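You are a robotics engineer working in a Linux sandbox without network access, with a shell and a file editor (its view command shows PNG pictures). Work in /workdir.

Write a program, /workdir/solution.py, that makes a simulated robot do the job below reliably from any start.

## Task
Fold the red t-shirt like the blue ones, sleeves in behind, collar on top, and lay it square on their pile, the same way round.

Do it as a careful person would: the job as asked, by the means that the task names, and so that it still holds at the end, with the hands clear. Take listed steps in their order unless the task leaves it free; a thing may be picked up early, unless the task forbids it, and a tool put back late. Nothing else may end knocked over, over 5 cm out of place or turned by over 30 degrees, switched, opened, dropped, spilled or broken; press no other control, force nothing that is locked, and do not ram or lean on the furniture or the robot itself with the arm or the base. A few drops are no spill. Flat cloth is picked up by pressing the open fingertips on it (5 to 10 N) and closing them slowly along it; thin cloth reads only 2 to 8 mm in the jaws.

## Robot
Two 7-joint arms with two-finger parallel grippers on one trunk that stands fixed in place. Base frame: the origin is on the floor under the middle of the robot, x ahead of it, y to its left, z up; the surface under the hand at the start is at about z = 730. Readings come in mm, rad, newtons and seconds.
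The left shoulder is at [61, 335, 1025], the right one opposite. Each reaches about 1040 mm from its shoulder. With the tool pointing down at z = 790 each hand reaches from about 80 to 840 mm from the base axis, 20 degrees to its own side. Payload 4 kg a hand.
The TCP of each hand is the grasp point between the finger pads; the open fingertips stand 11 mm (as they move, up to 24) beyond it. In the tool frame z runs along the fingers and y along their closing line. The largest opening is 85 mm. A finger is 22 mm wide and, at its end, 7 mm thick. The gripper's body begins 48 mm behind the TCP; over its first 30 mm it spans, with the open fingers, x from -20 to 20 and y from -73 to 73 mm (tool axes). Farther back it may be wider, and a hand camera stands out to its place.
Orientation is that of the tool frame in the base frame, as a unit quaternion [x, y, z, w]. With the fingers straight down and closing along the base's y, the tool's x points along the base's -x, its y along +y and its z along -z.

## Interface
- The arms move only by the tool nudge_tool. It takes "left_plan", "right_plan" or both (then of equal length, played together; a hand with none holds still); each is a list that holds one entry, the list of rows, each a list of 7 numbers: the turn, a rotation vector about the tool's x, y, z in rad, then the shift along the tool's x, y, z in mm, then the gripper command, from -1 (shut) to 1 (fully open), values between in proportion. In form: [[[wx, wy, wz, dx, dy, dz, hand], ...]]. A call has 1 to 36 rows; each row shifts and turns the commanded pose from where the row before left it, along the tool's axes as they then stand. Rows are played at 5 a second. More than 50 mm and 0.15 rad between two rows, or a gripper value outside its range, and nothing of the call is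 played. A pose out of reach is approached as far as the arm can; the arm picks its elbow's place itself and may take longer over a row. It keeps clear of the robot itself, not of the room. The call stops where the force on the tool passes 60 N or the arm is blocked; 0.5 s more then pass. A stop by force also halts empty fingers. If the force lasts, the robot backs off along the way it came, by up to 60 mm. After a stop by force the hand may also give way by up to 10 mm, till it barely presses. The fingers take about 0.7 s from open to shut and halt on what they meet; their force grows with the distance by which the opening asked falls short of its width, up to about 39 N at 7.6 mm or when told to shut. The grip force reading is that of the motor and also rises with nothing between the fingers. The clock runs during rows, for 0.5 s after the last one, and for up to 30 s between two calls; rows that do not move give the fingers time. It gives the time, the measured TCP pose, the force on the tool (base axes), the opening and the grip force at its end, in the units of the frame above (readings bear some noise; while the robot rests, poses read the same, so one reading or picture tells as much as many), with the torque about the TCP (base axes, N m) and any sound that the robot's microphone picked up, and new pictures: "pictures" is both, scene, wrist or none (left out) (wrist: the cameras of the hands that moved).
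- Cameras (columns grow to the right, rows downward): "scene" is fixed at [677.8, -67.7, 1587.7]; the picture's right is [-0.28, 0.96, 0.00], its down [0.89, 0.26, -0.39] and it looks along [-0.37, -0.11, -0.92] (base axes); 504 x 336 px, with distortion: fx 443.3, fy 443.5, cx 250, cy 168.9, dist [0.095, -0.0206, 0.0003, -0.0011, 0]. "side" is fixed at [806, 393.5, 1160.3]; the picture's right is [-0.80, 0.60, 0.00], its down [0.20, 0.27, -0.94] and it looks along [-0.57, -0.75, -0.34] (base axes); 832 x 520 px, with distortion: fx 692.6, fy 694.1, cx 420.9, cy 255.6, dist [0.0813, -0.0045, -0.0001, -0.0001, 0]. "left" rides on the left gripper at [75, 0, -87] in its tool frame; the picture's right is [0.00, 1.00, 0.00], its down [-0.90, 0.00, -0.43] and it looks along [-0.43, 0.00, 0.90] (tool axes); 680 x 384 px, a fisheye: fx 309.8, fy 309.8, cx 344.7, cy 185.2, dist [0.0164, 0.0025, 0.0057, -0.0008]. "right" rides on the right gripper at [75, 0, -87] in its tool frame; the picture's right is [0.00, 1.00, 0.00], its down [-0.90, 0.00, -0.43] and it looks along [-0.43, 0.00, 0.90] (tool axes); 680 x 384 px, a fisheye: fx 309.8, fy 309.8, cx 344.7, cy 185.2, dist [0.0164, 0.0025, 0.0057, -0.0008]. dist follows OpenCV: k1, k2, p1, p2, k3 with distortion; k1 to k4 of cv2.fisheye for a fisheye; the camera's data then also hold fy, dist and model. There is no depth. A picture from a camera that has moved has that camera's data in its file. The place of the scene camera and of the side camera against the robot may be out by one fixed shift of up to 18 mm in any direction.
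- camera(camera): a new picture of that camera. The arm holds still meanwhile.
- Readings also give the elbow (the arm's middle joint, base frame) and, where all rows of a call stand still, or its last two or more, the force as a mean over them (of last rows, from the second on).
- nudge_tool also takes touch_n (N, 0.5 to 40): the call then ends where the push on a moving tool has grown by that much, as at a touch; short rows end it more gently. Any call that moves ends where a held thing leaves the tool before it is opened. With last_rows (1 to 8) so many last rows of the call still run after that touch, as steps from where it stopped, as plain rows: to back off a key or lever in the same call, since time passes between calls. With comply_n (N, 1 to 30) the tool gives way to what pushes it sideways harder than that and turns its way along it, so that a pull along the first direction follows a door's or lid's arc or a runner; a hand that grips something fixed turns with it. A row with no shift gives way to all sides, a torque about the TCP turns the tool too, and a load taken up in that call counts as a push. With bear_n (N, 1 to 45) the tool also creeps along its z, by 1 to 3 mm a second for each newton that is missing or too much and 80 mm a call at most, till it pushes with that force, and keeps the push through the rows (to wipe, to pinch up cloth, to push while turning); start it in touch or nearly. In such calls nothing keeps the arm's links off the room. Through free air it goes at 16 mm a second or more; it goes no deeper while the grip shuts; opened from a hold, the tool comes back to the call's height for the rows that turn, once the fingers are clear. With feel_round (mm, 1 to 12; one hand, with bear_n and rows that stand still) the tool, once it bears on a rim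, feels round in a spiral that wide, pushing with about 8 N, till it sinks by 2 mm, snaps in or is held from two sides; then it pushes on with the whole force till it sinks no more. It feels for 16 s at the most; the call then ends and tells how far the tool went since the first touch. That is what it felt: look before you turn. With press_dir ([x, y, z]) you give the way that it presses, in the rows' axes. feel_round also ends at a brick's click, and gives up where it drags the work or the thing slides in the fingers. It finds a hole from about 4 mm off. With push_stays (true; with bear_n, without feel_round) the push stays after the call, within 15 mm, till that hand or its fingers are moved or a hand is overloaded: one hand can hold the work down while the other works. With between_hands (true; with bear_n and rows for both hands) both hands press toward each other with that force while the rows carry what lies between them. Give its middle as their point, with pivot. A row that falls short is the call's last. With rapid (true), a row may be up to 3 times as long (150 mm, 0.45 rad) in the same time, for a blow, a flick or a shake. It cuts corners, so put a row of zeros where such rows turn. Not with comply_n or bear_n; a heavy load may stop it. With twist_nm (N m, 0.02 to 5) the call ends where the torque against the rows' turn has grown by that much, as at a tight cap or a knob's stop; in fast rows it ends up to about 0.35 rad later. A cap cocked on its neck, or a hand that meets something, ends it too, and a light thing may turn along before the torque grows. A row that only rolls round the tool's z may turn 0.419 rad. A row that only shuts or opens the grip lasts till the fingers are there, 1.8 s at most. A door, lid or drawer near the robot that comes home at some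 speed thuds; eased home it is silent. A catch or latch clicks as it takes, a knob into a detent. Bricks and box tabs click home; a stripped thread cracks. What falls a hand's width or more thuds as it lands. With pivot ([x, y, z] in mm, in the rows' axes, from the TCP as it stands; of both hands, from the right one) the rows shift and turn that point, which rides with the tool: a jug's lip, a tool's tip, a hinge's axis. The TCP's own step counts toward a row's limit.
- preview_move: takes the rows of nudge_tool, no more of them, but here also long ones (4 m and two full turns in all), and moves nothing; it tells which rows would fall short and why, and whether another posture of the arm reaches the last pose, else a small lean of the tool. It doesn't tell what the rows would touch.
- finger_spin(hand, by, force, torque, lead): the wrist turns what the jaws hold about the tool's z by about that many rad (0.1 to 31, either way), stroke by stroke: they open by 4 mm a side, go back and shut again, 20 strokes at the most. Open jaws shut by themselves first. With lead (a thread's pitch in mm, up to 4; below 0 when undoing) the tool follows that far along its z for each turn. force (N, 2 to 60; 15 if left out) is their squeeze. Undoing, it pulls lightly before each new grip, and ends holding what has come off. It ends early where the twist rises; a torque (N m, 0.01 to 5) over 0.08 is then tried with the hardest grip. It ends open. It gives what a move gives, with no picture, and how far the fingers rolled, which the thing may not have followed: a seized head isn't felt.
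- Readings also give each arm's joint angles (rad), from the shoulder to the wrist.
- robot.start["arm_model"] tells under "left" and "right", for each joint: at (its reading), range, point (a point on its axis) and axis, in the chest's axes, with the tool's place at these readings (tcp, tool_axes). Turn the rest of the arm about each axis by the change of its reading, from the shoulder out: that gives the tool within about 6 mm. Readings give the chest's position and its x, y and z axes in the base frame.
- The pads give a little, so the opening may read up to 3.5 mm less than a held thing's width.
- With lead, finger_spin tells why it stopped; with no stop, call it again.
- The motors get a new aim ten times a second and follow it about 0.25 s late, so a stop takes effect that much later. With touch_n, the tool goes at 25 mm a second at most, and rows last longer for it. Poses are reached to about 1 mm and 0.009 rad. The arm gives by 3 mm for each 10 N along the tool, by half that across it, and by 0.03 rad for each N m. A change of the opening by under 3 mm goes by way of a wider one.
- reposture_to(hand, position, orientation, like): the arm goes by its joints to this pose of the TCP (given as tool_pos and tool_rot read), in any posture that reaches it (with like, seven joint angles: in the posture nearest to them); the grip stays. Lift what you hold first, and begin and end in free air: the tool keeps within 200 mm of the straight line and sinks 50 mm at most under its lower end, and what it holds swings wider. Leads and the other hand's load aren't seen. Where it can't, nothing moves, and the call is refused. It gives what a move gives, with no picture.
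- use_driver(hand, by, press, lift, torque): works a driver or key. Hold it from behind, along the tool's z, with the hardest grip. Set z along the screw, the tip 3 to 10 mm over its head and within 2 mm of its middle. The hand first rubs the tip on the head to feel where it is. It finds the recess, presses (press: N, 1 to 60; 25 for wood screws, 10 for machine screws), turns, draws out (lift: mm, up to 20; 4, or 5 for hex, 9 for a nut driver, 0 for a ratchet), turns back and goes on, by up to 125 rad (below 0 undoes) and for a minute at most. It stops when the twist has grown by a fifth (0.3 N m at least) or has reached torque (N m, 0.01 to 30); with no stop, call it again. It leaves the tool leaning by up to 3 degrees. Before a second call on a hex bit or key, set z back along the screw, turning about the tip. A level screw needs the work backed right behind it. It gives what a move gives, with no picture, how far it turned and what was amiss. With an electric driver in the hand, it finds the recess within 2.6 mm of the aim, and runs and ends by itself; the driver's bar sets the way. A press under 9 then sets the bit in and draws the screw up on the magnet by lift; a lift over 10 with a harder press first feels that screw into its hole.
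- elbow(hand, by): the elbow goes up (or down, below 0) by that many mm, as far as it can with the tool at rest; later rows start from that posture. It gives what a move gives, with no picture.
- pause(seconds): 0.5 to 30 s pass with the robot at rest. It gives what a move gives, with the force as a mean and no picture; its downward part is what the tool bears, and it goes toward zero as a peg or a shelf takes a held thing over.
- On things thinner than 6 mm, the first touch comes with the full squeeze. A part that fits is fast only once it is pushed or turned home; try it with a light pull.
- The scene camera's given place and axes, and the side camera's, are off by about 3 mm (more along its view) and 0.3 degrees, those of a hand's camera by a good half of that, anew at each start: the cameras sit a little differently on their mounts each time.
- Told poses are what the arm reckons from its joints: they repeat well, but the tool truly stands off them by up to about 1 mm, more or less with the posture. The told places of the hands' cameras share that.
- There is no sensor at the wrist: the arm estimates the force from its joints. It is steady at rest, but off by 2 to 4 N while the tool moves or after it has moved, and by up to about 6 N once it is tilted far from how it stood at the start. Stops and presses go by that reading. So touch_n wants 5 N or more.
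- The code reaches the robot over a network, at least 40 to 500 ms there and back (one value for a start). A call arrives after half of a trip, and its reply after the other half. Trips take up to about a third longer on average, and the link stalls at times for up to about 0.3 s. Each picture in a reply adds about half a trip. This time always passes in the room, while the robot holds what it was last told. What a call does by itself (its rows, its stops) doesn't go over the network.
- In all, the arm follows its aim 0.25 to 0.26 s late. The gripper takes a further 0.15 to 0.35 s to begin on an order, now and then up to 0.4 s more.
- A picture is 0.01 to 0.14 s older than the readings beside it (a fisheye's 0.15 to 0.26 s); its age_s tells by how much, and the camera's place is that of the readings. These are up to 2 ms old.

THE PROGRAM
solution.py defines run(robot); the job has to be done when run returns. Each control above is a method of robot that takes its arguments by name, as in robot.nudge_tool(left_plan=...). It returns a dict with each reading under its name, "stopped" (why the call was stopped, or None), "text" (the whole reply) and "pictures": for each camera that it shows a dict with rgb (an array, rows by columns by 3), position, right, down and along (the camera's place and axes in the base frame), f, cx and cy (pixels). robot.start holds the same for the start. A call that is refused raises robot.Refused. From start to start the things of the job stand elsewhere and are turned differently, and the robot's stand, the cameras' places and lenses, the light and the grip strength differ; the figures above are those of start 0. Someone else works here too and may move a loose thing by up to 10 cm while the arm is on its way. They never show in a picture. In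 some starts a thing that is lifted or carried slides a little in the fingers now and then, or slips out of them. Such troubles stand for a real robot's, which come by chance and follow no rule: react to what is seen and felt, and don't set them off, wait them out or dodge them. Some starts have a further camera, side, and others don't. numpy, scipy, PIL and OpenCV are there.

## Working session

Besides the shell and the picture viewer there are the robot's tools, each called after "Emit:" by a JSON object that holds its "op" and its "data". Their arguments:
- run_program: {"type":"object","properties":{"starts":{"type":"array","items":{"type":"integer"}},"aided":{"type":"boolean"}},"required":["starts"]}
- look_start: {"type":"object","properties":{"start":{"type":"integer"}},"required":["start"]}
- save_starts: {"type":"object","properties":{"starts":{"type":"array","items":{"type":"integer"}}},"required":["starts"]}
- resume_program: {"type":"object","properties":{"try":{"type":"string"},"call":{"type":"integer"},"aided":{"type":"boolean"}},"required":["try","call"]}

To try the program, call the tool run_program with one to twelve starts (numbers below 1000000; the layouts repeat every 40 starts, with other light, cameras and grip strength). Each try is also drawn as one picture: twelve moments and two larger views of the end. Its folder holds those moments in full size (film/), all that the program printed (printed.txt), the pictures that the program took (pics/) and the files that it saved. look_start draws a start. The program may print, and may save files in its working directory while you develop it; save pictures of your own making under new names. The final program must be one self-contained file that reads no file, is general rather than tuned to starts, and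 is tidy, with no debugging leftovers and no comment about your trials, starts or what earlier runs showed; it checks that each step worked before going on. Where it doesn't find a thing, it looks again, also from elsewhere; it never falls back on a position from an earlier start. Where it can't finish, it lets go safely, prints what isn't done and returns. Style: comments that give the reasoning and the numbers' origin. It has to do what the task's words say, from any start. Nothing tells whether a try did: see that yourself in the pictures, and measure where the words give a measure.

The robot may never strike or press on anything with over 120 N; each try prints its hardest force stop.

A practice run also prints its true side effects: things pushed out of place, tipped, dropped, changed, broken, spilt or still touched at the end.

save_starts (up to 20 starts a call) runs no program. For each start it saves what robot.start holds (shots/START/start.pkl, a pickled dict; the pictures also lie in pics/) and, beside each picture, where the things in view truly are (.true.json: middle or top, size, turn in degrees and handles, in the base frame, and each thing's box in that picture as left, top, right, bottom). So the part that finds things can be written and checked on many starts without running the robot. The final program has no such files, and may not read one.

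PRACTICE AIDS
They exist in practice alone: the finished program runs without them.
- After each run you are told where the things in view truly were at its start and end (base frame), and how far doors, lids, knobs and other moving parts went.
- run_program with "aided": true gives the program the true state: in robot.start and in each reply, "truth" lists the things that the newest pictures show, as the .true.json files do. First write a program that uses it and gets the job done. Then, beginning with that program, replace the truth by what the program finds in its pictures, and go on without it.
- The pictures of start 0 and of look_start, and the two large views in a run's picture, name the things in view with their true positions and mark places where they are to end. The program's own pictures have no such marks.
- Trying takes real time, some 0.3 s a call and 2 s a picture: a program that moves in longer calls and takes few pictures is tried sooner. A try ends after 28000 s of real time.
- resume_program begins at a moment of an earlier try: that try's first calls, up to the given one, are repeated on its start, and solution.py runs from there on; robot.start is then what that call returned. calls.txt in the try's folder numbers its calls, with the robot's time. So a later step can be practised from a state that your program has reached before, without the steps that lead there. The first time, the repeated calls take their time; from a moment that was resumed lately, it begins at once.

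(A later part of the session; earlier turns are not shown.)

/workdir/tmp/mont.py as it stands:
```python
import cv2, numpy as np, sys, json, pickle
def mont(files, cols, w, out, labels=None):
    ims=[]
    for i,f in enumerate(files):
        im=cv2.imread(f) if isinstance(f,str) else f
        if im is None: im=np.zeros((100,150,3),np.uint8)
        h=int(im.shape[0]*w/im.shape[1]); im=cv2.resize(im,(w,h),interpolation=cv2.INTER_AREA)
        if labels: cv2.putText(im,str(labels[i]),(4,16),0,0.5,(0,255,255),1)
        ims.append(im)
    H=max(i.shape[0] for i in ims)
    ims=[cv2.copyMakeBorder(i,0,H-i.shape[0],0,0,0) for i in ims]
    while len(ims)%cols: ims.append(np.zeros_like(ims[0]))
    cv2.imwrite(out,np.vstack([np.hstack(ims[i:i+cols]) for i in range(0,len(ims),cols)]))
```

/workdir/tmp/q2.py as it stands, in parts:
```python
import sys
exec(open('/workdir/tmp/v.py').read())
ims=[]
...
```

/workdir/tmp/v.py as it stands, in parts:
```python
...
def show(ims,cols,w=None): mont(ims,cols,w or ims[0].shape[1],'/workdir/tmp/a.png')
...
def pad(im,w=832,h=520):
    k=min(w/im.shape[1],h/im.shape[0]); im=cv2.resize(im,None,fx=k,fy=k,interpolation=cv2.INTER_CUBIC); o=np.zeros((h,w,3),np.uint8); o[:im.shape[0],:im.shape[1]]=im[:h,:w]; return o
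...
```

Emit:
{"op": "run_program", "data": {"starts": [160,164,168,171,190,137,0,4,8,11,30,28], "aided": true}}

```text
start 160: the program ran to its end; ended at 109 s after 36 calls; force stops 0; side effects: work shirt is still touched; picture: runs/034_start160/film.png
truly, at the start (base frame, mm): red t-shirt middle [557.0, -108.0, 769.0], its own corners (two of the hem, then the upper outer ends) [[518.0, -235.0, 732.0], [540.0, -155.0, 732.0], [626.0, -119.0, 731.0], [439.0, -193.0, 731.0]], the middle of its top edge [562.0, 13.0, 732.0], 14% lying open; folded blue t-shirt middle [515.0, -469.0, 759.0], turned -91.0 degrees; folded blue t-shirt middle [532.0, -466.0, 739.0], turned -93.0 degrees
truly, at the end (base frame, mm): red t-shirt middle [705.0, -185.0, 753.0], its own corners (two of the hem, then the upper outer ends) [[748.0, -564.0, 896.0], [565.0, -255.0, 732.0], [802.0, 163.0, 734.0], [450.0, -257.0, 731.0]], the middle of its top edge [642.0, 56.0, 732.0], 44% lying open; folded blue t-shirt middle [515.0, -469.0, 759.0], turned -91.0 degrees; folded blue t-shirt middle [532.0, -466.0, 739.0], turned -93.0 degrees

start 164: the program ran to its end; ended at 56 s after 15 calls; force stops 0; side effects: none; picture: runs/034_start164/film.png
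truly, at the start (base frame, mm): red t-shirt middle [553.0, 100.0, 769.0], its own corners (two of the hem, then the upper outer ends) [[512.0, -26.0, 732.0], [535.0, 54.0, 732.0], [621.0, 89.0, 731.0], [434.0, 17.0, 731.0]], the middle of its top edge [560.0, 222.0, 732.0], 14% lying open; folded blue t-shirt middle [542.0, -266.0, 759.0], turned -92.0 degrees; folded blue t-shirt middle [559.0, -265.0, 739.0], turned -95.0 degrees; winding key middle [381.0, 520.0, 774.0], turned -90.0 degrees; blue cell middle [381.0, 580.0, 755.0], turned -90.0 degrees
truly, at the end (base frame, mm): red t-shirt middle [542.0, 324.0, 768.0], its own corners (two of the hem, then the upper outer ends) [[473.0, 405.0, 732.0], [533.0, 388.0, 756.0], [607.0, 141.0, 733.0], [533.0, 403.0, 731.0]], the middle of its top edge [473.0, 310.0, 737.0], 16% lying open; duster middle [554.0, 633.0, 748.0], its own corners [[635.0, 697.0, 741.0], [645.0, 606.0, 737.0], [479.0, 639.0, 731.0], [536.0, 726.0, 731.0]], 25% lying open; dust blower middle [321.0, 710.0, 774.0], turned -90.0 degrees; winding key middle [381.0, 520.0, 774.0], turned -90.0 degrees

start 168: the program ran to its end; ended at 105 s after 35 calls; force stops 0; side effects: work shirt is still touched; picture: runs/034_start168/film.png
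truly, at the start (base frame, mm): red t-shirt middle [501.0, 31.0, 769.0], its own corners (two of the hem, then the upper outer ends) [[402.0, -57.0, 732.0], [462.0, 0.0, 732.0], [554.0, -13.0, 731.0], [356.0, 20.0, 731.0]], the middle of its top edge [568.0, 132.0, 732.0], 14% lying open; winding key middle [431.0, 470.0, 774.0], turned -90.0 degrees; folded blue t-shirt middle [602.0, -303.0, 759.0], turned -93.0 degrees; folded blue t-shirt middle [619.0, -303.0, 739.0], turned -96.0 degrees; blue cell middle [431.0, 530.0, 755.0], turned -90.0 degrees; eye loupe middle [366.0, 520.0, 748.0], turned -90.0 degrees
truly, at the end (base frame, mm): red t-shirt middle [746.0, 19.0, 755.0], its own corners (two of the hem, then the upper outer ends) [[746.0, -335.0, 894.0], [583.0, -62.0, 732.0], [826.0, 345.0, 747.0], [489.0, -38.0, 731.0]], the middle of its top edge [703.0, 263.0, 732.0], 43% lying open; folded blue t-shirt middle [602.0, -303.0, 759.0], turned -93.0 degrees; folded blue t-shirt middle [619.0, -303.0, 739.0], turned -96.0 degrees

start 171: the program ran to its end; ended at 97 s after 35 calls; force stops 0; side effects: work shirt is still touched; picture: runs/034_start171/film.png
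truly, at the start (base frame, mm): red t-shirt middle [536.0, 109.0, 769.0], its own corners (two of the hem, then the upper outer ends) [[460.0, 1.0, 732.0], [505.0, 70.0, 732.0], [598.0, 78.0, 731.0], [398.0, 66.0, 731.0]], the middle of its top edge [579.0, 222.0, 732.0], 14% lying open; folded blue t-shirt middle [491.0, -278.0, 759.0], turned -84.0 degrees; folded blue t-shirt middle [505.0, -267.0, 739.0], turned -87.0 degrees; winding key middle [381.0, 520.0, 774.0], turned -90.0 degrees; blue cell middle [381.0, 580.0, 755.0], turned -90.0 degrees; eye loupe middle [316.0, 570.0, 748.0], turned -90.0 degrees
truly, at the end (base frame, mm): red t-shirt middle [731.0, 93.0, 751.0], its own corners (two of the hem, then the upper outer ends) [[733.0, -282.0, 895.0], [494.0, -62.0, 732.0], [723.0, 424.0, 742.0], [553.0, 88.0, 731.0]], the middle of its top edge [786.0, 343.0, 739.0], 43% lying open; folded blue t-shirt middle [491.0, -278.0, 759.0], turned -84.0 degrees; folded blue t-shirt middle [505.0, -267.0, 739.0], turned -87.0 degrees

start 190: the program ran to its end; ended at 107 s after 35 calls; force stops 0; side effects: work shirt is still touched; picture: runs/034_start190/film.png
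truly, at the start (base frame, mm): red t-shirt middle [519.0, -100.0, 769.0], its own corners (two of the hem, then the upper outer ends) [[450.0, -213.0, 732.0], [491.0, -141.0, 732.0], [583.0, -127.0, 731.0], [384.0, -153.0, 731.0]], the middle of its top edge [554.0, 16.0, 732.0], 14% lying open; folded blue t-shirt middle [459.0, -461.0, 759.0], turned -92.0 degrees; folded blue t-shirt middle [476.0, -460.0, 739.0], turned -94.0 degrees
truly, at the end (base frame, mm): red t-shirt middle [725.0, -179.0, 749.0], its own corners (two of the hem, then the upper outer ends) [[730.0, -527.0, 895.0], [570.0, -257.0, 732.0], [854.0, 158.0, 734.0], [452.0, -238.0, 731.0]], the middle of its top edge [659.0, 67.0, 732.0], 47% lying open; folded blue t-shirt middle [459.0, -461.0, 759.0], turned -92.0 degrees; folded blue t-shirt middle [476.0, -460.0, 739.0], turned -94.0 degrees

start 137: the program ran to its end; ended at 104 s after 35 calls; force stops 0; side effects: work shirt is still touched; picture: runs/034_start137/film.png
truly, at the start (base frame, mm): red t-shirt middle [474.0, -204.0, 769.0], its own corners (two of the hem, then the upper outer ends) [[375.0, -292.0, 732.0], [435.0, -235.0, 732.0], [527.0, -248.0, 731.0], [329.0, -215.0, 731.0]], the middle of its top edge [541.0, -103.0, 732.0], 14% lying open; folded blue t-shirt middle [532.0, -594.0, 759.0], turned -89.0 degrees; folded blue t-shirt middle [549.0, -589.0, 739.0], turned -92.0 degrees; winding key middle [381.0, 220.0, 774.0], turned -90.0 degrees; blue cell middle [381.0, 280.0, 755.0], turned -90.0 degrees; eye loupe middle [316.0, 270.0, 748.0], turned -90.0 degrees
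truly, at the end (base frame, mm): red t-shirt middle [735.0, -298.0, 753.0], its own corners (two of the hem, then the upper outer ends) [[734.0, -644.0, 896.0], [518.0, -425.0, 732.0], [771.0, 38.0, 736.0], [504.0, -340.0, 732.0]], the middle of its top edge [730.0, -49.0, 732.0], 46% lying open; folded blue t-shirt middle [532.0, -594.0, 759.0], turned -89.0 degrees; folded blue t-shirt middle [549.0, -589.0, 739.0], turned -92.0 degrees

start 0: the program ran to its end; ended at 99 s after 35 calls; force stops 0; side effects: work shirt is still touched; picture: runs/034_start0/film.png
truly, at the start (base frame, mm): red t-shirt middle [557.0, -108.0, 769.0], its own corners (two of the hem, then the upper outer ends) [[518.0, -235.0, 732.0], [540.0, -155.0, 732.0], [626.0, -119.0, 731.0], [439.0, -193.0, 731.0]], the middle of its top edge [562.0, 13.0, 732.0], 14% lying open; folded blue t-shirt middle [515.0, -469.0, 759.0], turned -91.0 degrees; folded blue t-shirt middle [532.0, -466.0, 739.0], turned -93.0 degrees; winding key middle [381.0, 320.0, 774.0], turned -90.0 degrees; blue cell middle [381.0, 380.0, 755.0], turned -90.0 degrees; eye loupe middle [316.0, 370.0, 748.0], turned -90.0 degrees
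truly, at the end (base frame, mm): red t-shirt middle [696.0, -167.0, 753.0], its own corners (two of the hem, then the upper outer ends) [[755.0, -545.0, 895.0], [555.0, -248.0, 731.0], [780.0, 184.0, 734.0], [442.0, -249.0, 731.0]], the middle of its top edge [623.0, 69.0, 740.0], 44% lying open; folded blue t-shirt middle [515.0, -469.0, 759.0], turned -91.0 degrees; folded blue t-shirt middle [532.0, -466.0, 739.0], turned -93.0 degrees

start 4: the program ran to its end; ended at 52 s after 15 calls; force stops 0; side effects: none; picture: runs/034_start4/film.png
truly, at the start (base frame, mm): red t-shirt middle [553.0, 100.0, 769.0], its own corners (two of the hem, then the upper outer ends) [[512.0, -26.0, 732.0], [535.0, 54.0, 732.0], [621.0, 89.0, 731.0], [434.0, 17.0, 731.0]], the middle of its top edge [560.0, 222.0, 732.0], 14% lying open; folded blue t-shirt middle [542.0, -266.0, 759.0], turned -92.0 degrees; folded blue t-shirt middle [559.0, -265.0, 739.0], turned -95.0 degrees; winding key middle [381.0, 520.0, 774.0], turned -90.0 degrees; blue cell middle [381.0, 580.0, 755.0], turned -90.0 degrees; eye loupe middle [316.0, 570.0, 748.0], turned -90.0 degrees
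truly, at the end (base frame, mm): red t-shirt middle [553.0, 99.0, 768.0], its own corners (two of the hem, then the upper outer ends) [[528.0, -38.0, 732.0], [535.0, 53.0, 732.0], [621.0, 89.0, 731.0], [434.0, 17.0, 731.0]], the middle of its top edge [560.0, 221.0, 732.0], 14% lying open; folded blue t-shirt middle [542.0, -266.0, 759.0], turned -92.0 degrees; folded blue t-shirt middle [559.0, -265.0, 739.0], turned -95.0 degrees; duster middle [554.0, 633.0, 748.0], its own corners [[635.0, 697.0, 741.0], [645.0, 606.0, 737.0], [479.0, 639.0, 731.0], [536.0, 726.0, 731.0]], 25% lying open; dust blower middle [321.0, 710.0, 774.0], turned -90.0 degrees; winding key middle [381.0, 520.0, 774.0], turned -90.0 degrees

start 8: the program ran to its end; ended at 109 s after 34 calls; force stops 0; side effects: work shirt is still touched; picture: runs/034_start8/film.png
truly, at the start (base frame, mm): red t-shirt middle [501.0, 31.0, 769.0], its own corners (two of the hem, then the upper outer ends) [[402.0, -57.0, 732.0], [462.0, 0.0, 732.0], [554.0, -13.0, 731.0], [356.0, 20.0, 731.0]], the middle of its top edge [568.0, 132.0, 732.0], 14% lying open; folded blue t-shirt middle [602.0, -303.0, 759.0], turned -93.0 degrees; folded blue t-shirt middle [619.0, -303.0, 739.0], turned -96.0 degrees; winding key middle [431.0, 470.0, 774.0], turned -90.0 degrees; blue cell middle [431.0, 530.0, 755.0], turned -90.0 degrees; eye loupe middle [366.0, 520.0, 748.0], turned -90.0 degrees
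truly, at the end (base frame, mm): red t-shirt middle [713.0, 6.0, 753.0], its own corners (two of the hem, then the upper outer ends) [[778.0, -360.0, 892.0], [581.0, -68.0, 732.0], [877.0, 342.0, 747.0], [472.0, -91.0, 731.0]], the middle of its top edge [611.0, 240.0, 732.0], 51% lying open; folded blue t-shirt middle [602.0, -303.0, 759.0], turned -93.0 degrees; folded blue t-shirt middle [619.0, -303.0, 739.0], turned -96.0 degrees

start 11: the program ran to its end; ended at 104 s after 34 calls; force stops 0; side effects: work shirt is still touched; picture: runs/034_start11/film.png
truly, at the start (base frame, mm): red t-shirt middle [536.0, 109.0, 769.0], its own corners (two of the hem, then the upper outer ends) [[460.0, 1.0, 732.0], [505.0, 70.0, 732.0], [598.0, 78.0, 731.0], [398.0, 66.0, 731.0]], the middle of its top edge [579.0, 222.0, 732.0], 14% lying open; folded blue t-shirt middle [491.0, -278.0, 759.0], turned -84.0 degrees; folded blue t-shirt middle [505.0, -267.0, 739.0], turned -87.0 degrees; winding key middle [381.0, 520.0, 774.0], turned -90.0 degrees
truly, at the end (base frame, mm): red t-shirt middle [689.0, -6.0, 754.0], its own corners (two of the hem, then the upper outer ends) [[758.0, -375.0, 893.0], [543.0, -86.0, 732.0], [794.0, 340.0, 738.0], [450.0, -95.0, 731.0]], the middle of its top edge [614.0, 230.0, 732.0], 46% lying open; folded blue t-shirt middle [491.0, -278.0, 759.0], turned -84.0 degrees; folded blue t-shirt middle [505.0, -267.0, 739.0], turned -87.0 degrees

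start 30: the program ran to its end; ended at 102 s after 36 calls; force stops 0; side effects: work shirt is still touched; picture: runs/034_start30/film.png
truly, at the start (base frame, mm): red t-shirt middle [519.0, -100.0, 769.0], its own corners (two of the hem, then the upper outer ends) [[450.0, -213.0, 732.0], [491.0, -141.0, 732.0], [583.0, -127.0, 731.0], [384.0, -153.0, 731.0]], the middle of its top edge [554.0, 16.0, 732.0], 14% lying open; folded blue t-shirt middle [459.0, -461.0, 759.0], turned -92.0 degrees; folded blue t-shirt middle [476.0, -460.0, 739.0], turned -94.0 degrees; winding key middle [331.0, 320.0, 774.0], turned -90.0 degrees
truly, at the end (base frame, mm): red t-shirt middle [710.0, -193.0, 751.0], its own corners (two of the hem, then the upper outer ends) [[753.0, -564.0, 895.0], [563.0, -263.0, 731.0], [820.0, 135.0, 736.0], [459.0, -247.0, 731.0]], the middle of its top edge [675.0, 49.0, 732.0], 40% lying open; folded blue t-shirt middle [459.0, -461.0, 759.0], turned -92.0 degrees; folded blue t-shirt middle [476.0, -460.0, 739.0], turned -94.0 degrees

start 28: the program ran to its end; ended at 108 s after 35 calls; force stops 0; side effects: work shirt is still touched; picture: runs/034_start28/film.png
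truly, at the start (base frame, mm): red t-shirt middle [416.0, -115.0, 769.0], its own corners (two of the hem, then the upper outer ends) [[341.0, -224.0, 732.0], [385.0, -154.0, 732.0], [478.0, -145.0, 731.0], [278.0, -161.0, 731.0]], the middle of its top edge [456.0, 0.0, 732.0], 14% lying open; folded blue t-shirt middle [435.0, -485.0, 759.0], turned -89.0 degrees; folded blue t-shirt middle [452.0, -480.0, 739.0], turned -92.0 degrees; winding key middle [331.0, 320.0, 774.0], turned -90.0 degrees
truly, at the end (base frame, mm): red t-shirt middle [696.0, -197.0, 752.0], its own corners (two of the hem, then the upper outer ends) [[750.0, -568.0, 895.0], [538.0, -286.0, 732.0], [826.0, 107.0, 739.0], [443.0, -274.0, 731.0]], the middle of its top edge [625.0, 40.0, 732.0], 46% lying open; folded blue t-shirt middle [435.0, -485.0, 759.0], turned -89.0 degrees; folded blue t-shirt middle [452.0, -480.0, 739.0], turned -92.0 degrees
```

```bash
cd /workdir; for d in runs/034_*; do echo "== $d"; grep -E "^natural|diagonal|SETBACK|   T " $d/log.txt | cut -c1-150; grep TIGHT $d/log.txt | awk '{printf "%s:%s ",$2,$3}'; echo; done; cat > tmp/q3.py <<'E'
import sys
exec(open('/workdir/tmp/v.py').read())
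ims=[]
for d in sorted(glob.glob(f'/workdir/runs/{int(sys.argv[1]):03d}_start*')):
    s=d.split('start')[1]
    for k in sys.argv[2:]:
        F=sorted(glob.glob(d+f'/top_*{k}*.png'))
        im=pad(cv2.imread(F[0]),480,316) if F else np.zeros((316,480,3),np.uint8)
        cv2.putText(im,s+' '+k,(3,310),0,0.6,(255,0,0),2); ims.append(im)
show(ims,4,480)
E
python3 tmp/q3.py 34 tail diag
```

```text
== runs/034_start0
natural False inward 107.1 roll -72.9
   T hang [827, 380, 48, 276, 134] [[570, 157], [558, 90], [573, 164], [587, 142]]
   T lift [612, 224, 556, 149, 333] [[407, -438], [413, -196], [381, 263], [396, -189]]
   T taut [610, 286, 555, 203, 367] [[404, -562], [395, -242], [379, 239], [373, -250]]
   T shake [610, 273, 555, 192, 361] [[405, -555], [401, -240], [379, 237], [373, -250]]
diagonal: span 769.6 score 107.7 way 130.2 side 1 corner off 119.0 shoulder (-71.2+200.2j)
diagonal: span 769.6 score 114.6 way 130.2 side 1 corner off 119.0 shoulder (-71.2+200.2j)
684.6:1.5 704.6:4.0 724.6:4.0 744.6:17.5 764.6:23.0 784.6:31.0 
== runs/034_start11
natural False inward 94.0 roll -86.0
   T hang [832, 375, 49, 277, 137] [[571, 302], [616, 300], [556, 302], [585, 315]]
   T lift [615, 228, 558, 153, 342] [[411, -286], [402, -52], [370, 397], [398, -46]]
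   T taut [614, 282, 560, 199, 368] [[410, -392], [390, -85], [375, 387], [379, -97]]
   T shake [614, 267, 560, 186, 362] [[410, -385], [396, -84], [373, 379], [379, -101]]
diagonal: span 752.3 score 94.3 way 129.5 side 1 corner off 115.7 shoulder (-71.2+200.2j)
diagonal: span 752.3 score 93.8 way 129.3 side 1 corner off 114.5 shoulder (-71.2+200.2j)
687.3:17.0 707.3:20.5 727.3:34.5 747.3:31.5 767.3:51.0 
== runs/034_start137
natural True inward 73.4 roll 73.4
   T hang [802, 410, 87, 323, 181] [[571, 1], [484, -33], [603, -27], [554, 74]]
   T lift [605, 206, 456, 469, 416] [[386, -518], [421, -381], [407, 117], [363, -92]]
   T taut [605, 256, 456, 259, 449] [[386, -657], [412, -434], [412, 55], [380, -358]]
   T shake [605, 249, 456, 249, 444] [[386, -650], [448, -438], [423, 56], [404, -357]]
diagonal: span 728.6 score 60.8 way 150.4 side 1 corner off 288.8 shoulder (-44.5+135j)
diagonal: span 728.6 score 67.5 way 125.3 side 1 corner off 167.9 shoulder (-71.2+200.2j)
623.6:1.5 643.6:8.0 663.6:10.0 683.6:7.0 703.6:12.5 723.6:21.5 743.6:32.5 
== runs/034_start160
natural True inward 106.8 roll -73.2
   T hang [820, 373, 43, 281, 133] [[568, 147], [608, 169], [555, 154], [643, 157]]
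   T lift [611, 219, 560, 161, 340] [[400, -436], [404, -200], [368, 250], [390, -188]]
   T taut [609, 292, 559, 225, 377] [[398, -580], [399, -251], [368, 234], [371, -259]]
   T shake [610, 281, 559, 203, 369] [[399, -572], [420, -251], [369, 229], [391, -264]]
diagonal: span 785.3 score 106.3 way 128.9 side 1 corner off 121.7 shoulder (-71.2+200.2j)
diagonal: span 785.3 score 106.2 way 128.7 side 1 corner off 121.3 shoulder (-71.2+200.2j)
680.3:15.5 700.3:6.0 720.3:19.5 740.3:11.5 760.3:27.0 780.3:28.0 800.3:50.5 
== runs/034_start164
natural True inward 104.2 roll 104.2
SETBACK a move was stopped: stopped in row 23 (right hand): the held thing left the tool; the commanded pose is now the measured one

== runs/034_start168
natural True inward 68.8 roll 68.8
   T hang [798, 404, 95, 339, 193] [[621, 313], [577, 332], [652, 300], [548, 347]]
   T lift [600, 223, 599, 463, 393] [[398, -210], [416, -10], [399, 389], [381, 238]]
   T taut [600, 291, 604, 231, 425] [[398, -349], [417, -59], [400, 388], [396, -53]]
   T shake [601, 279, 605, 220, 420] [[399, -342], [441, -60], [400, 381], [416, -51]]
diagonal: span 723.6 score 89.9 way 127.4 side 1 corner off 153.4 shoulder (-71.2+200.2j)
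diagonal: span 723.6 score 90.3 way 126.9 side 1 corner off 150.7 shoulder (-71.2+200.2j)
618.6:12.5 638.6:26.5 658.6:18.5 678.6:27.5 698.6:24.5 718.6:38.5 738.6:50.5 
== runs/034_start171
natural True inward 88.6 roll 88.6
   T hang [797, 406, 86, 324, 176] [[572, 370], [502, 308], [600, 341], [528, 421]]
   T lift [601, 192, 405, 209, 491] [[385, -157], [417, -18], [454, 476], [388, 163]]
   T taut [603, 234, 404, 293, 507] [[385, -297], [416, -65], [446, 430], [378, 69]]
   T shake [602, 222, 402, 277, 505] [[385, -289], [394, -71], [446, 433], [385, 74]]
diagonal: span 722.1 score 58.8 way 46.1 side -1 corner off 68.6 shoulder None
diagonal: span 722.1 score 75.2 way -33.5 side -1 corner off 798.4 shoulder None
617.1:6.5 637.1:10.0 657.1:6.0 677.1:14.0 697.1:27.5 717.1:31.5 737.1:39.0 
== runs/034_start190
natural True inward 89.5 roll 89.5
   T hang [801, 393, 74, 310, 169] [[515, 164], [464, 158], [559, 153], [449, 188]]
   T lift [602, 227, 542, 157, 344] [[384, -399], [417, -193], [377, 270], [389, -162]]
   T taut [602, 298, 537, 224, 383] [[383, -536], [413, -244], [399, 236], [377, -244]]
   T shake [602, 289, 538, 211, 375] [[383, -529], [434, -245], [402, 234], [412, -252]]
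diagonal: span 765.6 score 104.1 way 125.9 side 1 corner off 121.9 shoulder (-71.2+200.2j)
diagonal: span 765.6 score 106.3 way 125.8 side 1 corner off 121.8 shoulder (-71.2+200.2j)
660.6:7.5 680.6:8.5 700.6:15.5 720.6:24.0 740.6:17.5 760.6:35.5 780.6:49.5 
== runs/034_start28
natural False inward 90.0 roll -90.0
   T hang [821, 379, 48, 280, 130] [[521, 118], [609, 94], [508, 113], [532, 39]]
   T lift [607, 222, 573, 158, 342] [[401, -463], [400, -224], [418, 196], [384, -210]]
   T taut [607, 281, 575, 212, 371] [[399, -586], [392, -272], [413, 191], [368, -271]]
   T shake [608, 266, 575, 195, 365] [[399, -579], [409, -271], [412, 185], [378, -276]]
diagonal: span 757.7 score 88.3 way 129.3 side 1 corner off 114.9 shoulder (-71.2+200.2j)
diagonal: span 757.7 score 99.2 way 129.1 side 1 corner off 113.7 shoulder (-71.2+200.2j)
672.7:2.0 692.7:3.5 712.7:-1.5 732.7:6.5 752.7:16.0 772.7:31.5 
== runs/034_start30
natural False inward 94.7 roll -85.3
   T hang [825, 373, 52, 283, 134] [[519, 166], [550, 160], [518, 153], [581, 170]]
   T lift [611, 227, 549, 159, 348] [[406, -435], [409, -199], [395, 271], [395, -172]]
   T taut [611, 309, 549, 232, 393] [[403, -579], [394, -249], [395, 239], [378, -245]]
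   T shake [612, 293, 549, 219, 385] [[403, -572], [405, -246], [397, 237], [388, -248]]
diagonal: span 795.4 score 94.6 way 125.4 side 1 corner off 122.9 shoulder (-71.2+200.2j)
diagonal: span 795.4 score 96.6 way 125.9 side 1 corner off 125.7 shoulder (-71.2+200.2j)
690.4:13.0 710.4:20.5 730.4:20.5 750.4:23.0 770.4:29.5 790.4:37.5 810.4:65.5 
== runs/034_start4
natural False inward 107.4 roll -72.6
SETBACK a move was stopped: stopped in row 5 (right hand): the held thing left the tool; the commanded pose is now the measured one

== runs/034_start8
natural False inward 77.1 roll -102.9
   T hang [835, 380, 50, 281, 137] [[619, 311], [659, 298], [616, 336], [684, 321]]
   T lift [610, 239, 606, 147, 322] [[432, -270], [430, -24], [437, 413], [397, -43]]
   T taut [609, 295, 607, 190, 343] [[430, -377], [418, -58], [437, 408], [379, -92]]
   T shake [609, 278, 607, 177, 337] [[430, -370], [425, -57], [437, 402], [394, -96]]
diagonal: span 745.5 score 120.5 way 131.6 side 1 corner off 113.1 shoulder (-71.2+200.2j)
diagonal: span 745.5 score 119.1 way 131.2 side 1 corner off 111.8 shoulder (-71.2+200.2j)
680.5:5.5 700.5:11.5 720.5:14.0 740.5:23.0 760.5:40.0 
```

View /workdir/tmp/a.png

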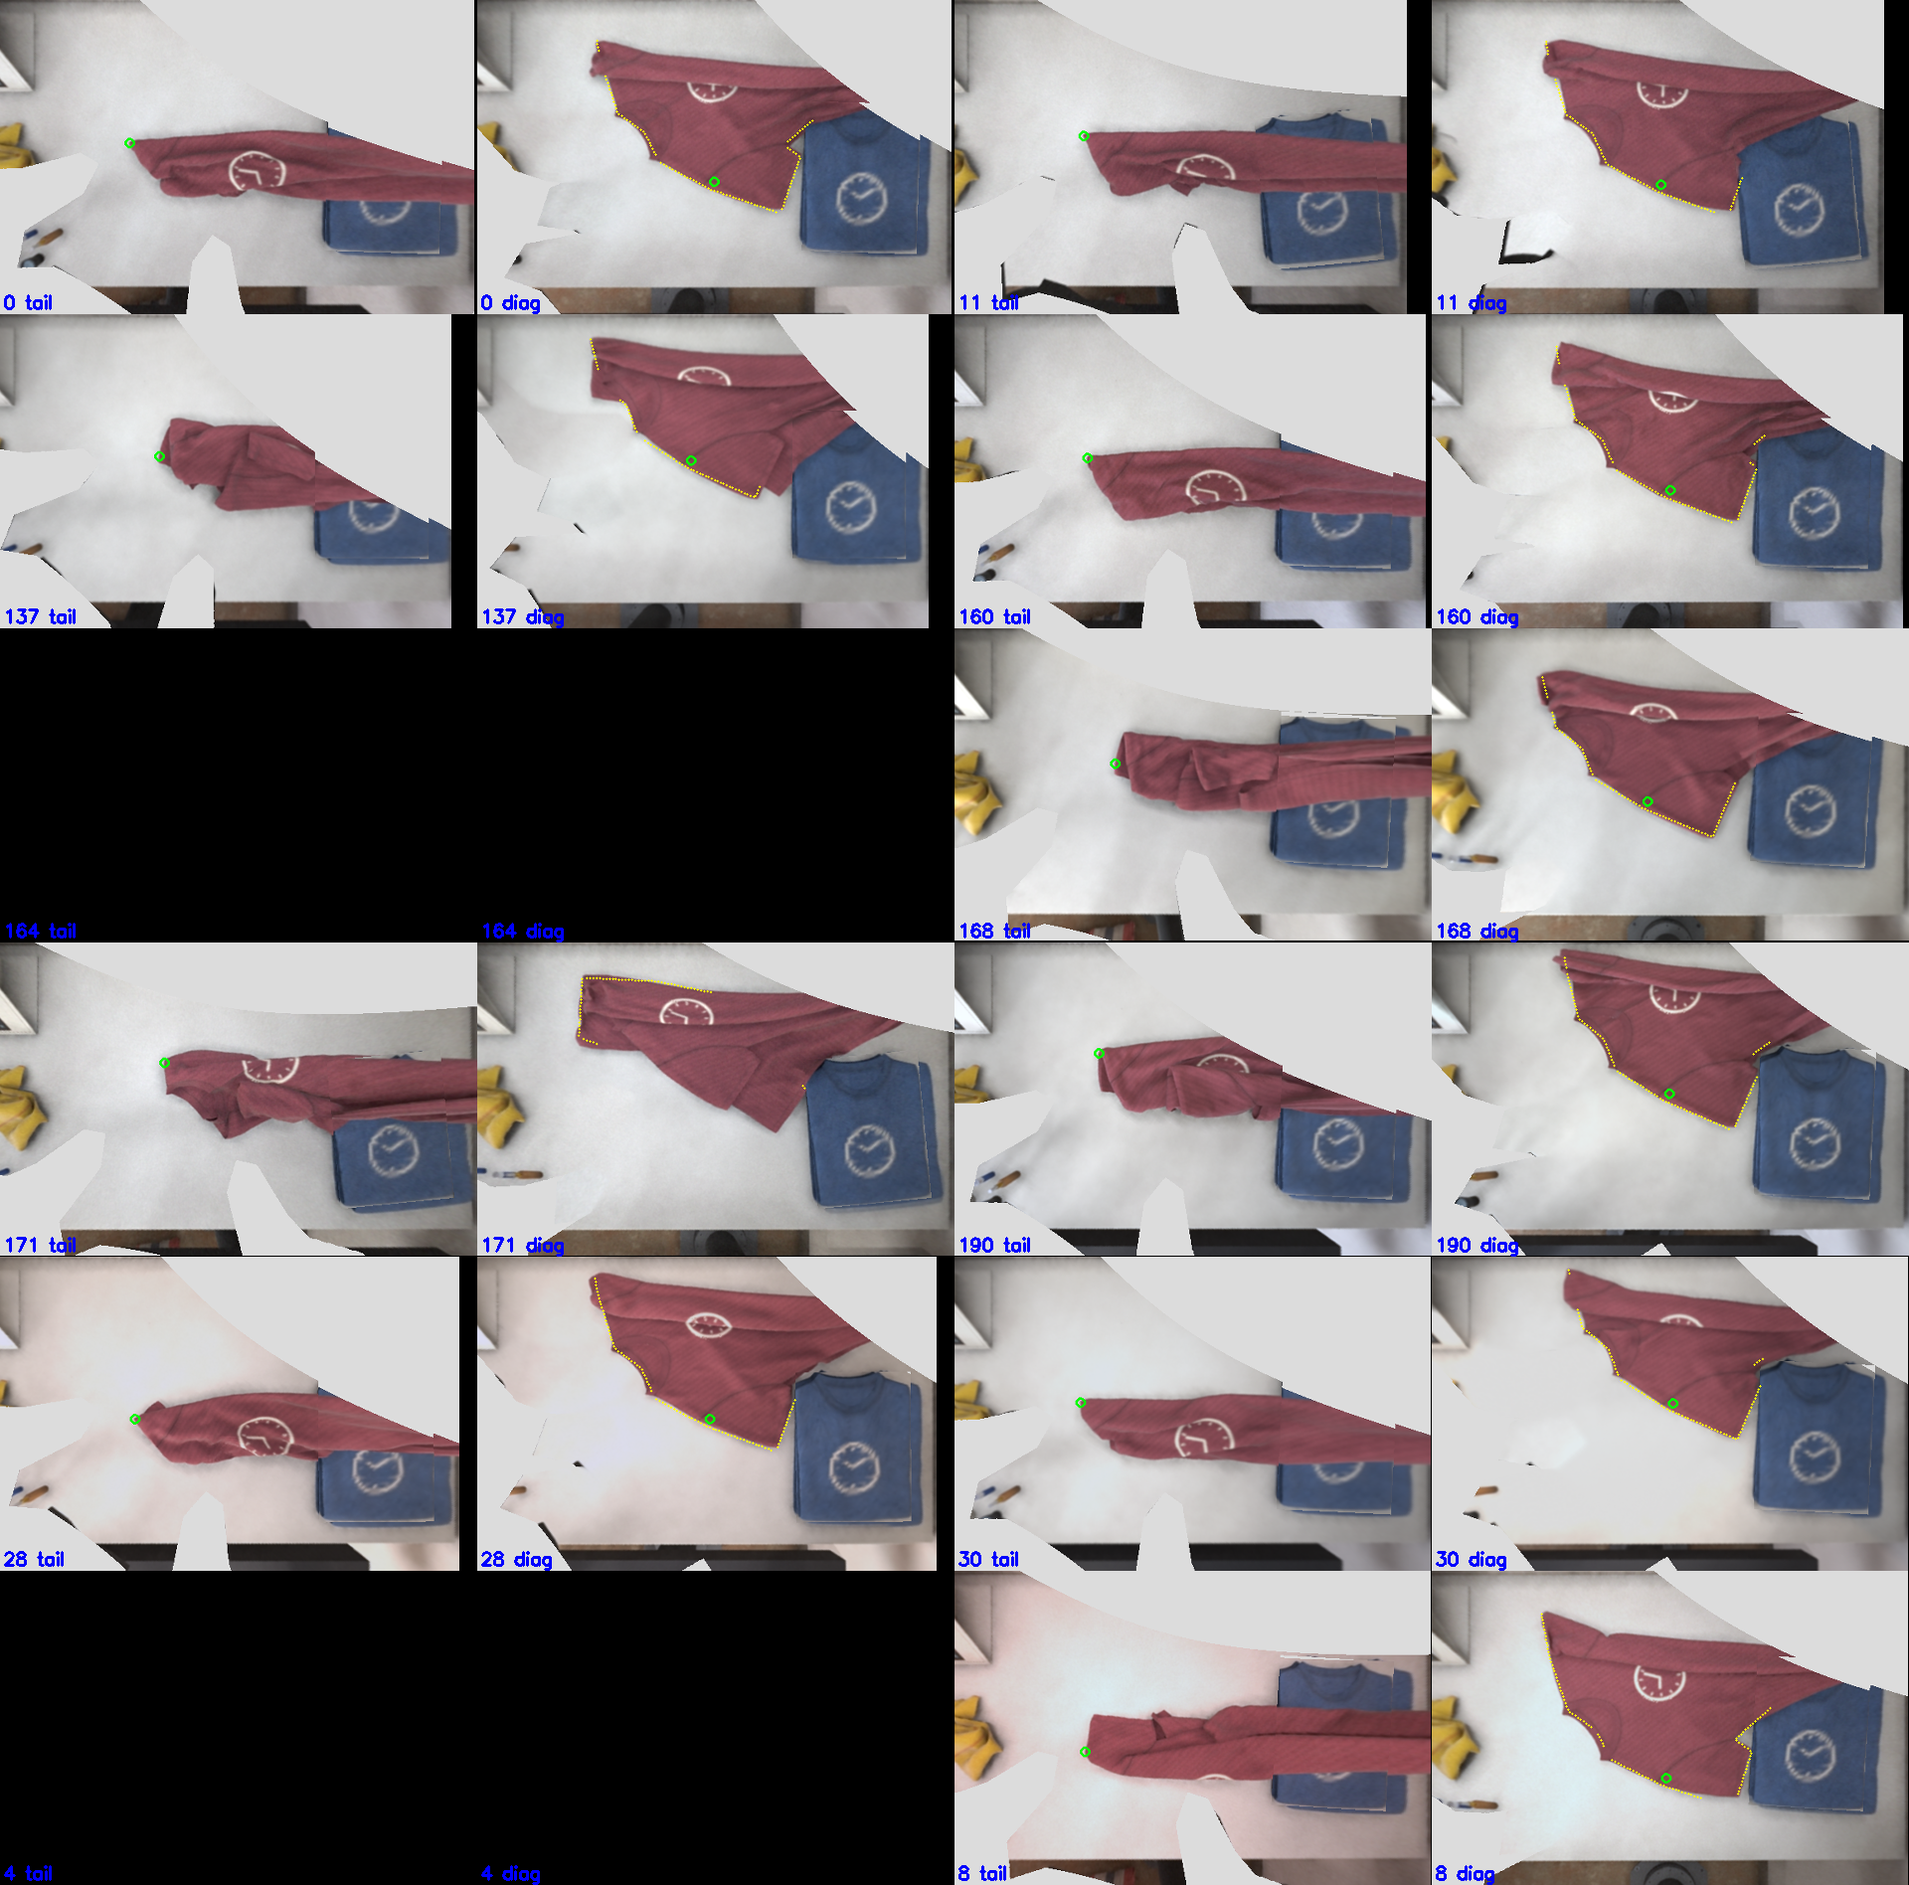

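```bash
cd /workdir; for s in 164 4; do tail -8 runs/034_start$s/log.txt | cut -c1-200; done; grep -h -A12 "STEP lay_on_pile" runs/032_start{174,179,183,195}/log.txt | cut -c1-190; cat dev/known.py | cut -c1-1500
```

```text
     truth [[512, -26, 732], [535, 54, 732], [621, 89, 731], [434, 17, 731], [560, 222, 732]] 0.1 842.0
pile (543.6-266.9j) -2.6 direct
natural True inward 104.2 roll 104.2
  #13 nudge t=47.5 real=54 L(502,702,372) r40 l2 o85.3 F2 sw9 R(511,-17,15) r104 l0 o34.7 F1 sw76 ey-209
  #14 nudge t=51.3 real=104 L(502,702,372) r40 l2 o85.3 F2 sw9 R(513,-16,4) r104 l1 o6.8 F10 sw76 ey-205
  #15 nudge t=56.4 real=191 L(502,702,372) r40 l2 o85.3 F3 sw9 R(562,326,744) r59 l91 o0.0 F1 sw18 ey-193
     > stopped in row 23 (right hand): the held thing left the tool; the commanded pose is now the measured one
SETBACK a move was stopped: stopped in row 23 (right hand): the held thing left the tool; the commanded pose is now the measured one
     truth [[512, -26, 732], [535, 54, 732], [621, 89, 731], [434, 17, 731], [560, 222, 732]] 0.1 842.0
pile (542.8-259j) -2.3 direct
natural False inward 107.4 roll -72.6
  #13 nudge t=47.0 real=51 L(506,704,370) r40 l2 o85.1 F1 sw9 R(510,-12,15) r-73 l0 o35.5 F2 sw30 ey-120
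  #14 nudge t=50.7 real=96 L(506,704,370) r40 l2 o85.1 F1 sw9 R(512,-11,5) r-73 l1 o7.6 F9 sw29 ey-120
  #15 nudge t=52.3 real=117 L(506,704,370) r40 l2 o85.1 F1 sw9 R(512,-11,99) r-73 l16 o0.0 F1 sw25 ey-174
     > stopped in row 5 (right hand): the held thing left the tool; the commanded pose is now the measured one
SETBACK a move was stopped: stopped in row 5 (right hand): the held thing left the tool; the commanded pose is now the measured one
STEP lay_on_pile
  #104 nudge t=393.2 real=3952 L(484,-260,15) r52 l17 o54.1 F2 sw8 R(673,-411,15) r52 l16 o54.4 F2 sw25 ey-405
  #105 nudge t=398.4 real=3994 L(487,-266,7) r52 l18 o6.5 F7 sw8 R(670,-407,12) r52 l16 o8.5 F14 sw27 ey-405
  #106 nudge t=403.7 real=4030 L(586,-284,281) r-11 l27 o3.1 F2 sw6 R(542,-511,281) r-11 l1 o7.1 F5 sw8 ey-411
  #108 nudge t=408.3 real=4056 L(796,-326,57) r-11 l59 o3.1 F4 sw36 R(752,-551,55) r-11 l22 o7.1 F4 sw6 ey-439
  #109 nudge t=411.0 real=4074 L(797,-323,185) r-11 l59 o51.7 F3 sw26 R(751,-552,54) r-11 l22 o7.1 F1 sw5 ey-438
  #110 nudge t=416.2 real=4126 L(797,-324,186) r-11 l59 o51.7 F3 sw25 R(692,-856,55) r-11 l22 o7.1 F2 sw21 ey-617
  #111 nudge t=419.0 real=4143 L(797,-324,186) r-11 l59 o51.7 F3 sw25 R(692,-855,184) r-11 l25 o51.7 F3 sw19 ey-599
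  #113 nudge t=423.5 real=4146 L(446,-183,392) r-53 l19 o85.3 F2 sw19 R(692,-855,186) r-11 l25 o51.7 F2 sw19 ey-599
  #114 repos t=427.0 real=4148 L(445,-183,392) r-53 l19 o85.3 F2 sw19 R(408,-685,393) r-45 l19 o51.7 F1 sw3 ey-387
  #115 nudge t=429.4 real=4150 L(445,-182,394) r-53 l19 o85.3 F1 sw19 R(408,-686,392) r-45 l19 o85.3 F3 sw3 ey-388
  #116 nudge t=432.5 real=4153 L(686,-129,370) r-36 l34 o85.3 F2 sw11 R(676,-674,386) r-29 l25 o85.3 F2 sw10 ey-466
pile (512.8-742.7j) 20.8
--
STEP lay_on_pile
  #104 nudge t=335.3 real=3680 L(433,-298,15) r48 l20 o54.4 F3 sw4 R(627,-471,16) r48 l16 o54.0 F1 sw40 ey-458
  #105 nudge t=339.4 real=3719 L(437,-308,13) r49 l21 o7.6 F10 sw3 R(624,-469,11) r49 l16 o8.8 F13 sw40 ey-458
  #106 nudge t=344.6 real=3759 L(539,-328,280) r-11 l28 o6.4 F2 sw8 R(496,-569,288) r-11 l0 o7.2 F2 sw14 ey-433
  #108 nudge t=348.4 real=3787 L(751,-369,60) r-11 l59 o6.4 F2 sw36 R(707,-611,58) r-11 l22 o7.2 F3 sw17 ey-482
  #109 nudge t=350.6 real=3801 L(751,-366,187) r-11 l59 o51.2 F6 sw24 R(707,-612,59) r-11 l22 o7.2 F2 sw16 ey-482
  #110 nudge t=355.5 real=3840 L(751,-367,190) r-11 l59 o51.2 F3 sw24 R(646,-915,59) r-11 l24 o7.2 F2 sw29 ey-650
  #111 nudge t=357.8 real=3851 L(751,-368,190) r-11 l59 o51.2 F3 sw24 R(646,-915,189) r-11 l27 o50.8 F1 sw26 ey-629
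  #113 nudge t=361.0 real=3854 L(398,-229,392) r-59 l19 o85.2 F1 sw22 R(646,-915,189) r-11 l28 o50.8 F1 sw27 ey-629
  #114 repos t=364.2 real=3856 L(398,-229,391) r-59 l19 o85.2 F1 sw22 R(365,-731,393) r-53 l19 o50.8 F1 sw6 ey-399
  #115 nudge t=365.5 real=3859 L(398,-229,392) r-59 l19 o85.2 F2 sw22 R(366,-732,392) r-53 l19 o84.8 F2 sw7 ey-401
  #116 nudge t=368.6 real=3862 L(644,-171,370) r-41 l34 o85.2 F3 sw16 R(650,-727,392) r-34 l22 o84.8 F1 sw12 ey-503
pile (478-794.3j) -34.5
--
STEP lay_on_pile
  #59 nudge t=202.7 real=2122 L(389,179,14) r46 l16 o53.7 F3 sw37 R(556,15,15) r46 l16 o53.7 F4 sw35 ey-173
  #60 nudge t=208.5 real=2323 L(394,175,12) r46 l16 o10.8 F9 sw47 R(550,20,11) r47 l17 o10.0 F10 sw38 ey-174
  #61 nudge t=213.8 real=2538 L(378,-219,275) r8 l1 o8.9 F5 sw12 R(401,-435,283) r8 l1 o8.4 F3 sw4 ey-345
  #63 nudge t=217.5 real=2731 L(582,-196,59) r7 l22 o8.9 F5 sw37 R(608,-412,57) r8 l22 o8.4 F7 sw13 ey-349
  #64 nudge t=221.6 real=2885 L(584,-193,181) r7 l22 o50.8 F1 sw28 R(609,-412,184) r8 l22 o51.3 F1 sw14 ey-339
  #66 nudge t=225.8 real=2892 L(337,192,394) r-27 l19 o82.9 F2 sw52 R(609,-412,184) r8 l22 o51.3 F1 sw14 ey-339
  #67 repos t=228.7 real=2894 L(336,192,392) r-27 l19 o82.9 F2 sw6 R(609,-412,184) r8 l22 o51.3 F1 sw14 ey-339
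  #68 repos t=231.9 real=2898 L(336,192,392) r-27 l19 o82.9 F2 sw5 R(276,-326,392) r2 l19 o51.6 F1 sw13 ey-331
  #69 nudge t=233.2 real=2902 L(337,193,393) r-28 l19 o82.9 F1 sw3 R(276,-326,393) r2 l19 o85.3 F1 sw14 ey-331
  #70 nudge t=236.0 real=2909 L(663,185,394) r-14 l19 o82.9 F1 sw10 R(586,-324,391) r1 l19 o85.3 F1 sw3 ey-336
pile (441.4-324.1j) 7.5
SEE box (536.6-319.2j) 9.2 320.2 280.8 sticks [1.9 3.6 1.7] print off (69.5+12.9j) 100.0
--
STEP lay_on_pile
  #60 nudge t=225.4 real=2269 L(461,151,15) r50 l16 o54.3 F3 sw23 R(646,-4,16) r50 l11 o54.3 F2 sw24 ey-187
  #61 nudge t=229.9 real=2396 L(467,145,11) r50 l16 o7.6 F11 sw27 R(641,3,9) r50 l12 o7.6 F13 sw24 ey-185
  #62 nudge t=235.3 real=2633 L(471,-220,277) r6 l9 o7.3 F3 sw6 R(495,-445,281) r6 l0 o6.4 F5 sw4 ey-366
  #64 nudge t=239.8 real=2834 L(678,-202,58) r5 l26 o7.3 F7 sw19 R(708,-424,58) r6 l22 o6.4 F5 sw9 ey-361
  #65 nudge t=243.3 real=2973 L(681,-199,184) r5 l29 o51.2 F2 sw18 R(708,-425,186) r6 l22 o51.2 F4 sw8 ey-356
  #67 nudge t=248.2 real=2980 L(429,186,393) r-22 l19 o82.9 F1 sw6 R(708,-424,186) r6 l22 o51.2 F4 sw8 ey-356
  #68 repos t=251.7 real=2984 L(429,186,392) r-22 l19 o82.9 F0 sw4 R(372,-327,392) r2 l19 o51.2 F4 sw9 ey-330
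  #69 nudge t=254.0 real=2989 L(428,187,393) r-22 l19 o82.9 F1 sw5 R(372,-328,393) r1 l19 o85.1 F5 sw7 ey-330
  #70 nudge t=257.8 real=2996 L(737,185,388) r-13 l22 o85.1 F2 sw23 R(682,-327,391) r1 l19 o85.1 F3 sw4 ey-337
pile (537.5-326.3j) 5.9
SEE box (634-323.5j) 5.3 334.2 298.4 sticks [3.8 3.7 5.3] print off (64.5+2.4j) 100.0
PACKET misfit 473.3 [ 77.2 -4.8j  74.1-12.8j 118.3 -1.4j 115.3 -9.4j] mends 0
KNOWN = {0: [[557, -108], [381, 320], [515, -469, -1]], 1: [[510, -159], [381, 320], [552, -473, -5]], 2: [[582, 78], [431, 470], [544, -311, 0]], 3: [[546, -11], [381, 420], [539, -388, 3]], 4: [[553, 100], [381, 520], [542, -266, -2]], 5: [[509, 85], [381, 520], [551, -299, 2]], 6: [[424, -351], [331, 70], [441, -712, -9]], 7: [[456, 30], [331, 470], [525, -317, 7]], 8: [[501, 31], [431, 470], [602, -303, -3]], 9: [[543, -49], [381, 370], [472, -406, 1]], 10: [[468, -209], [331, 270], [481, -516, -5]], 11: [[536, 109], [381, 520], [491, -278, 6]], 12: [[491, 78], [381, 520], [479, -264, -3]], 13: [[494, -59], [331, 370], [490, -420, -3]], 14: [[549, -368], [431, 70], [561, -710, -10]], 15: [[513, 42], [331, 470], [438, -304, 0]], 16: [[553, 98], [381, 520], [560, -270, -6]], 17: [[474, -204], [381, 220], [531, -594, 1]], 18: [[515, 65], [331, 470], [416, -351, 1]], 19: [[489, -435], [381, 20], [470, -790, -3]], 20: [[439, -281], [331, 170], [401, -607, 1]], 21: [[461, -60], [381, 420], [505, -373, 4]], 22: [[538, 33], [431, 470], [572, -339, 4]], 23: [[434, 46], [331, 470], [438, -327, 8]], 24: [[537, -109], [381, 370], [478, -402, -6]], 25: [[516, -4], [331, 420], [409, -378, -1]], 26: [[574, -70], [381, 370], [570, -412, -5]], 27: [[448, -35], [331, 370], [464, -405, -6]], 28: [[416, -115], [331, 320], [435, -485, 1]], 29: [[569, 76], [431, 470], [519, -345, 1]], 30: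 [[519, -100], [331, 320], [459, -461, -2]], 31: [[582, -132], [381, 320], [487, -468, -5]], 32: [[544, -26
```

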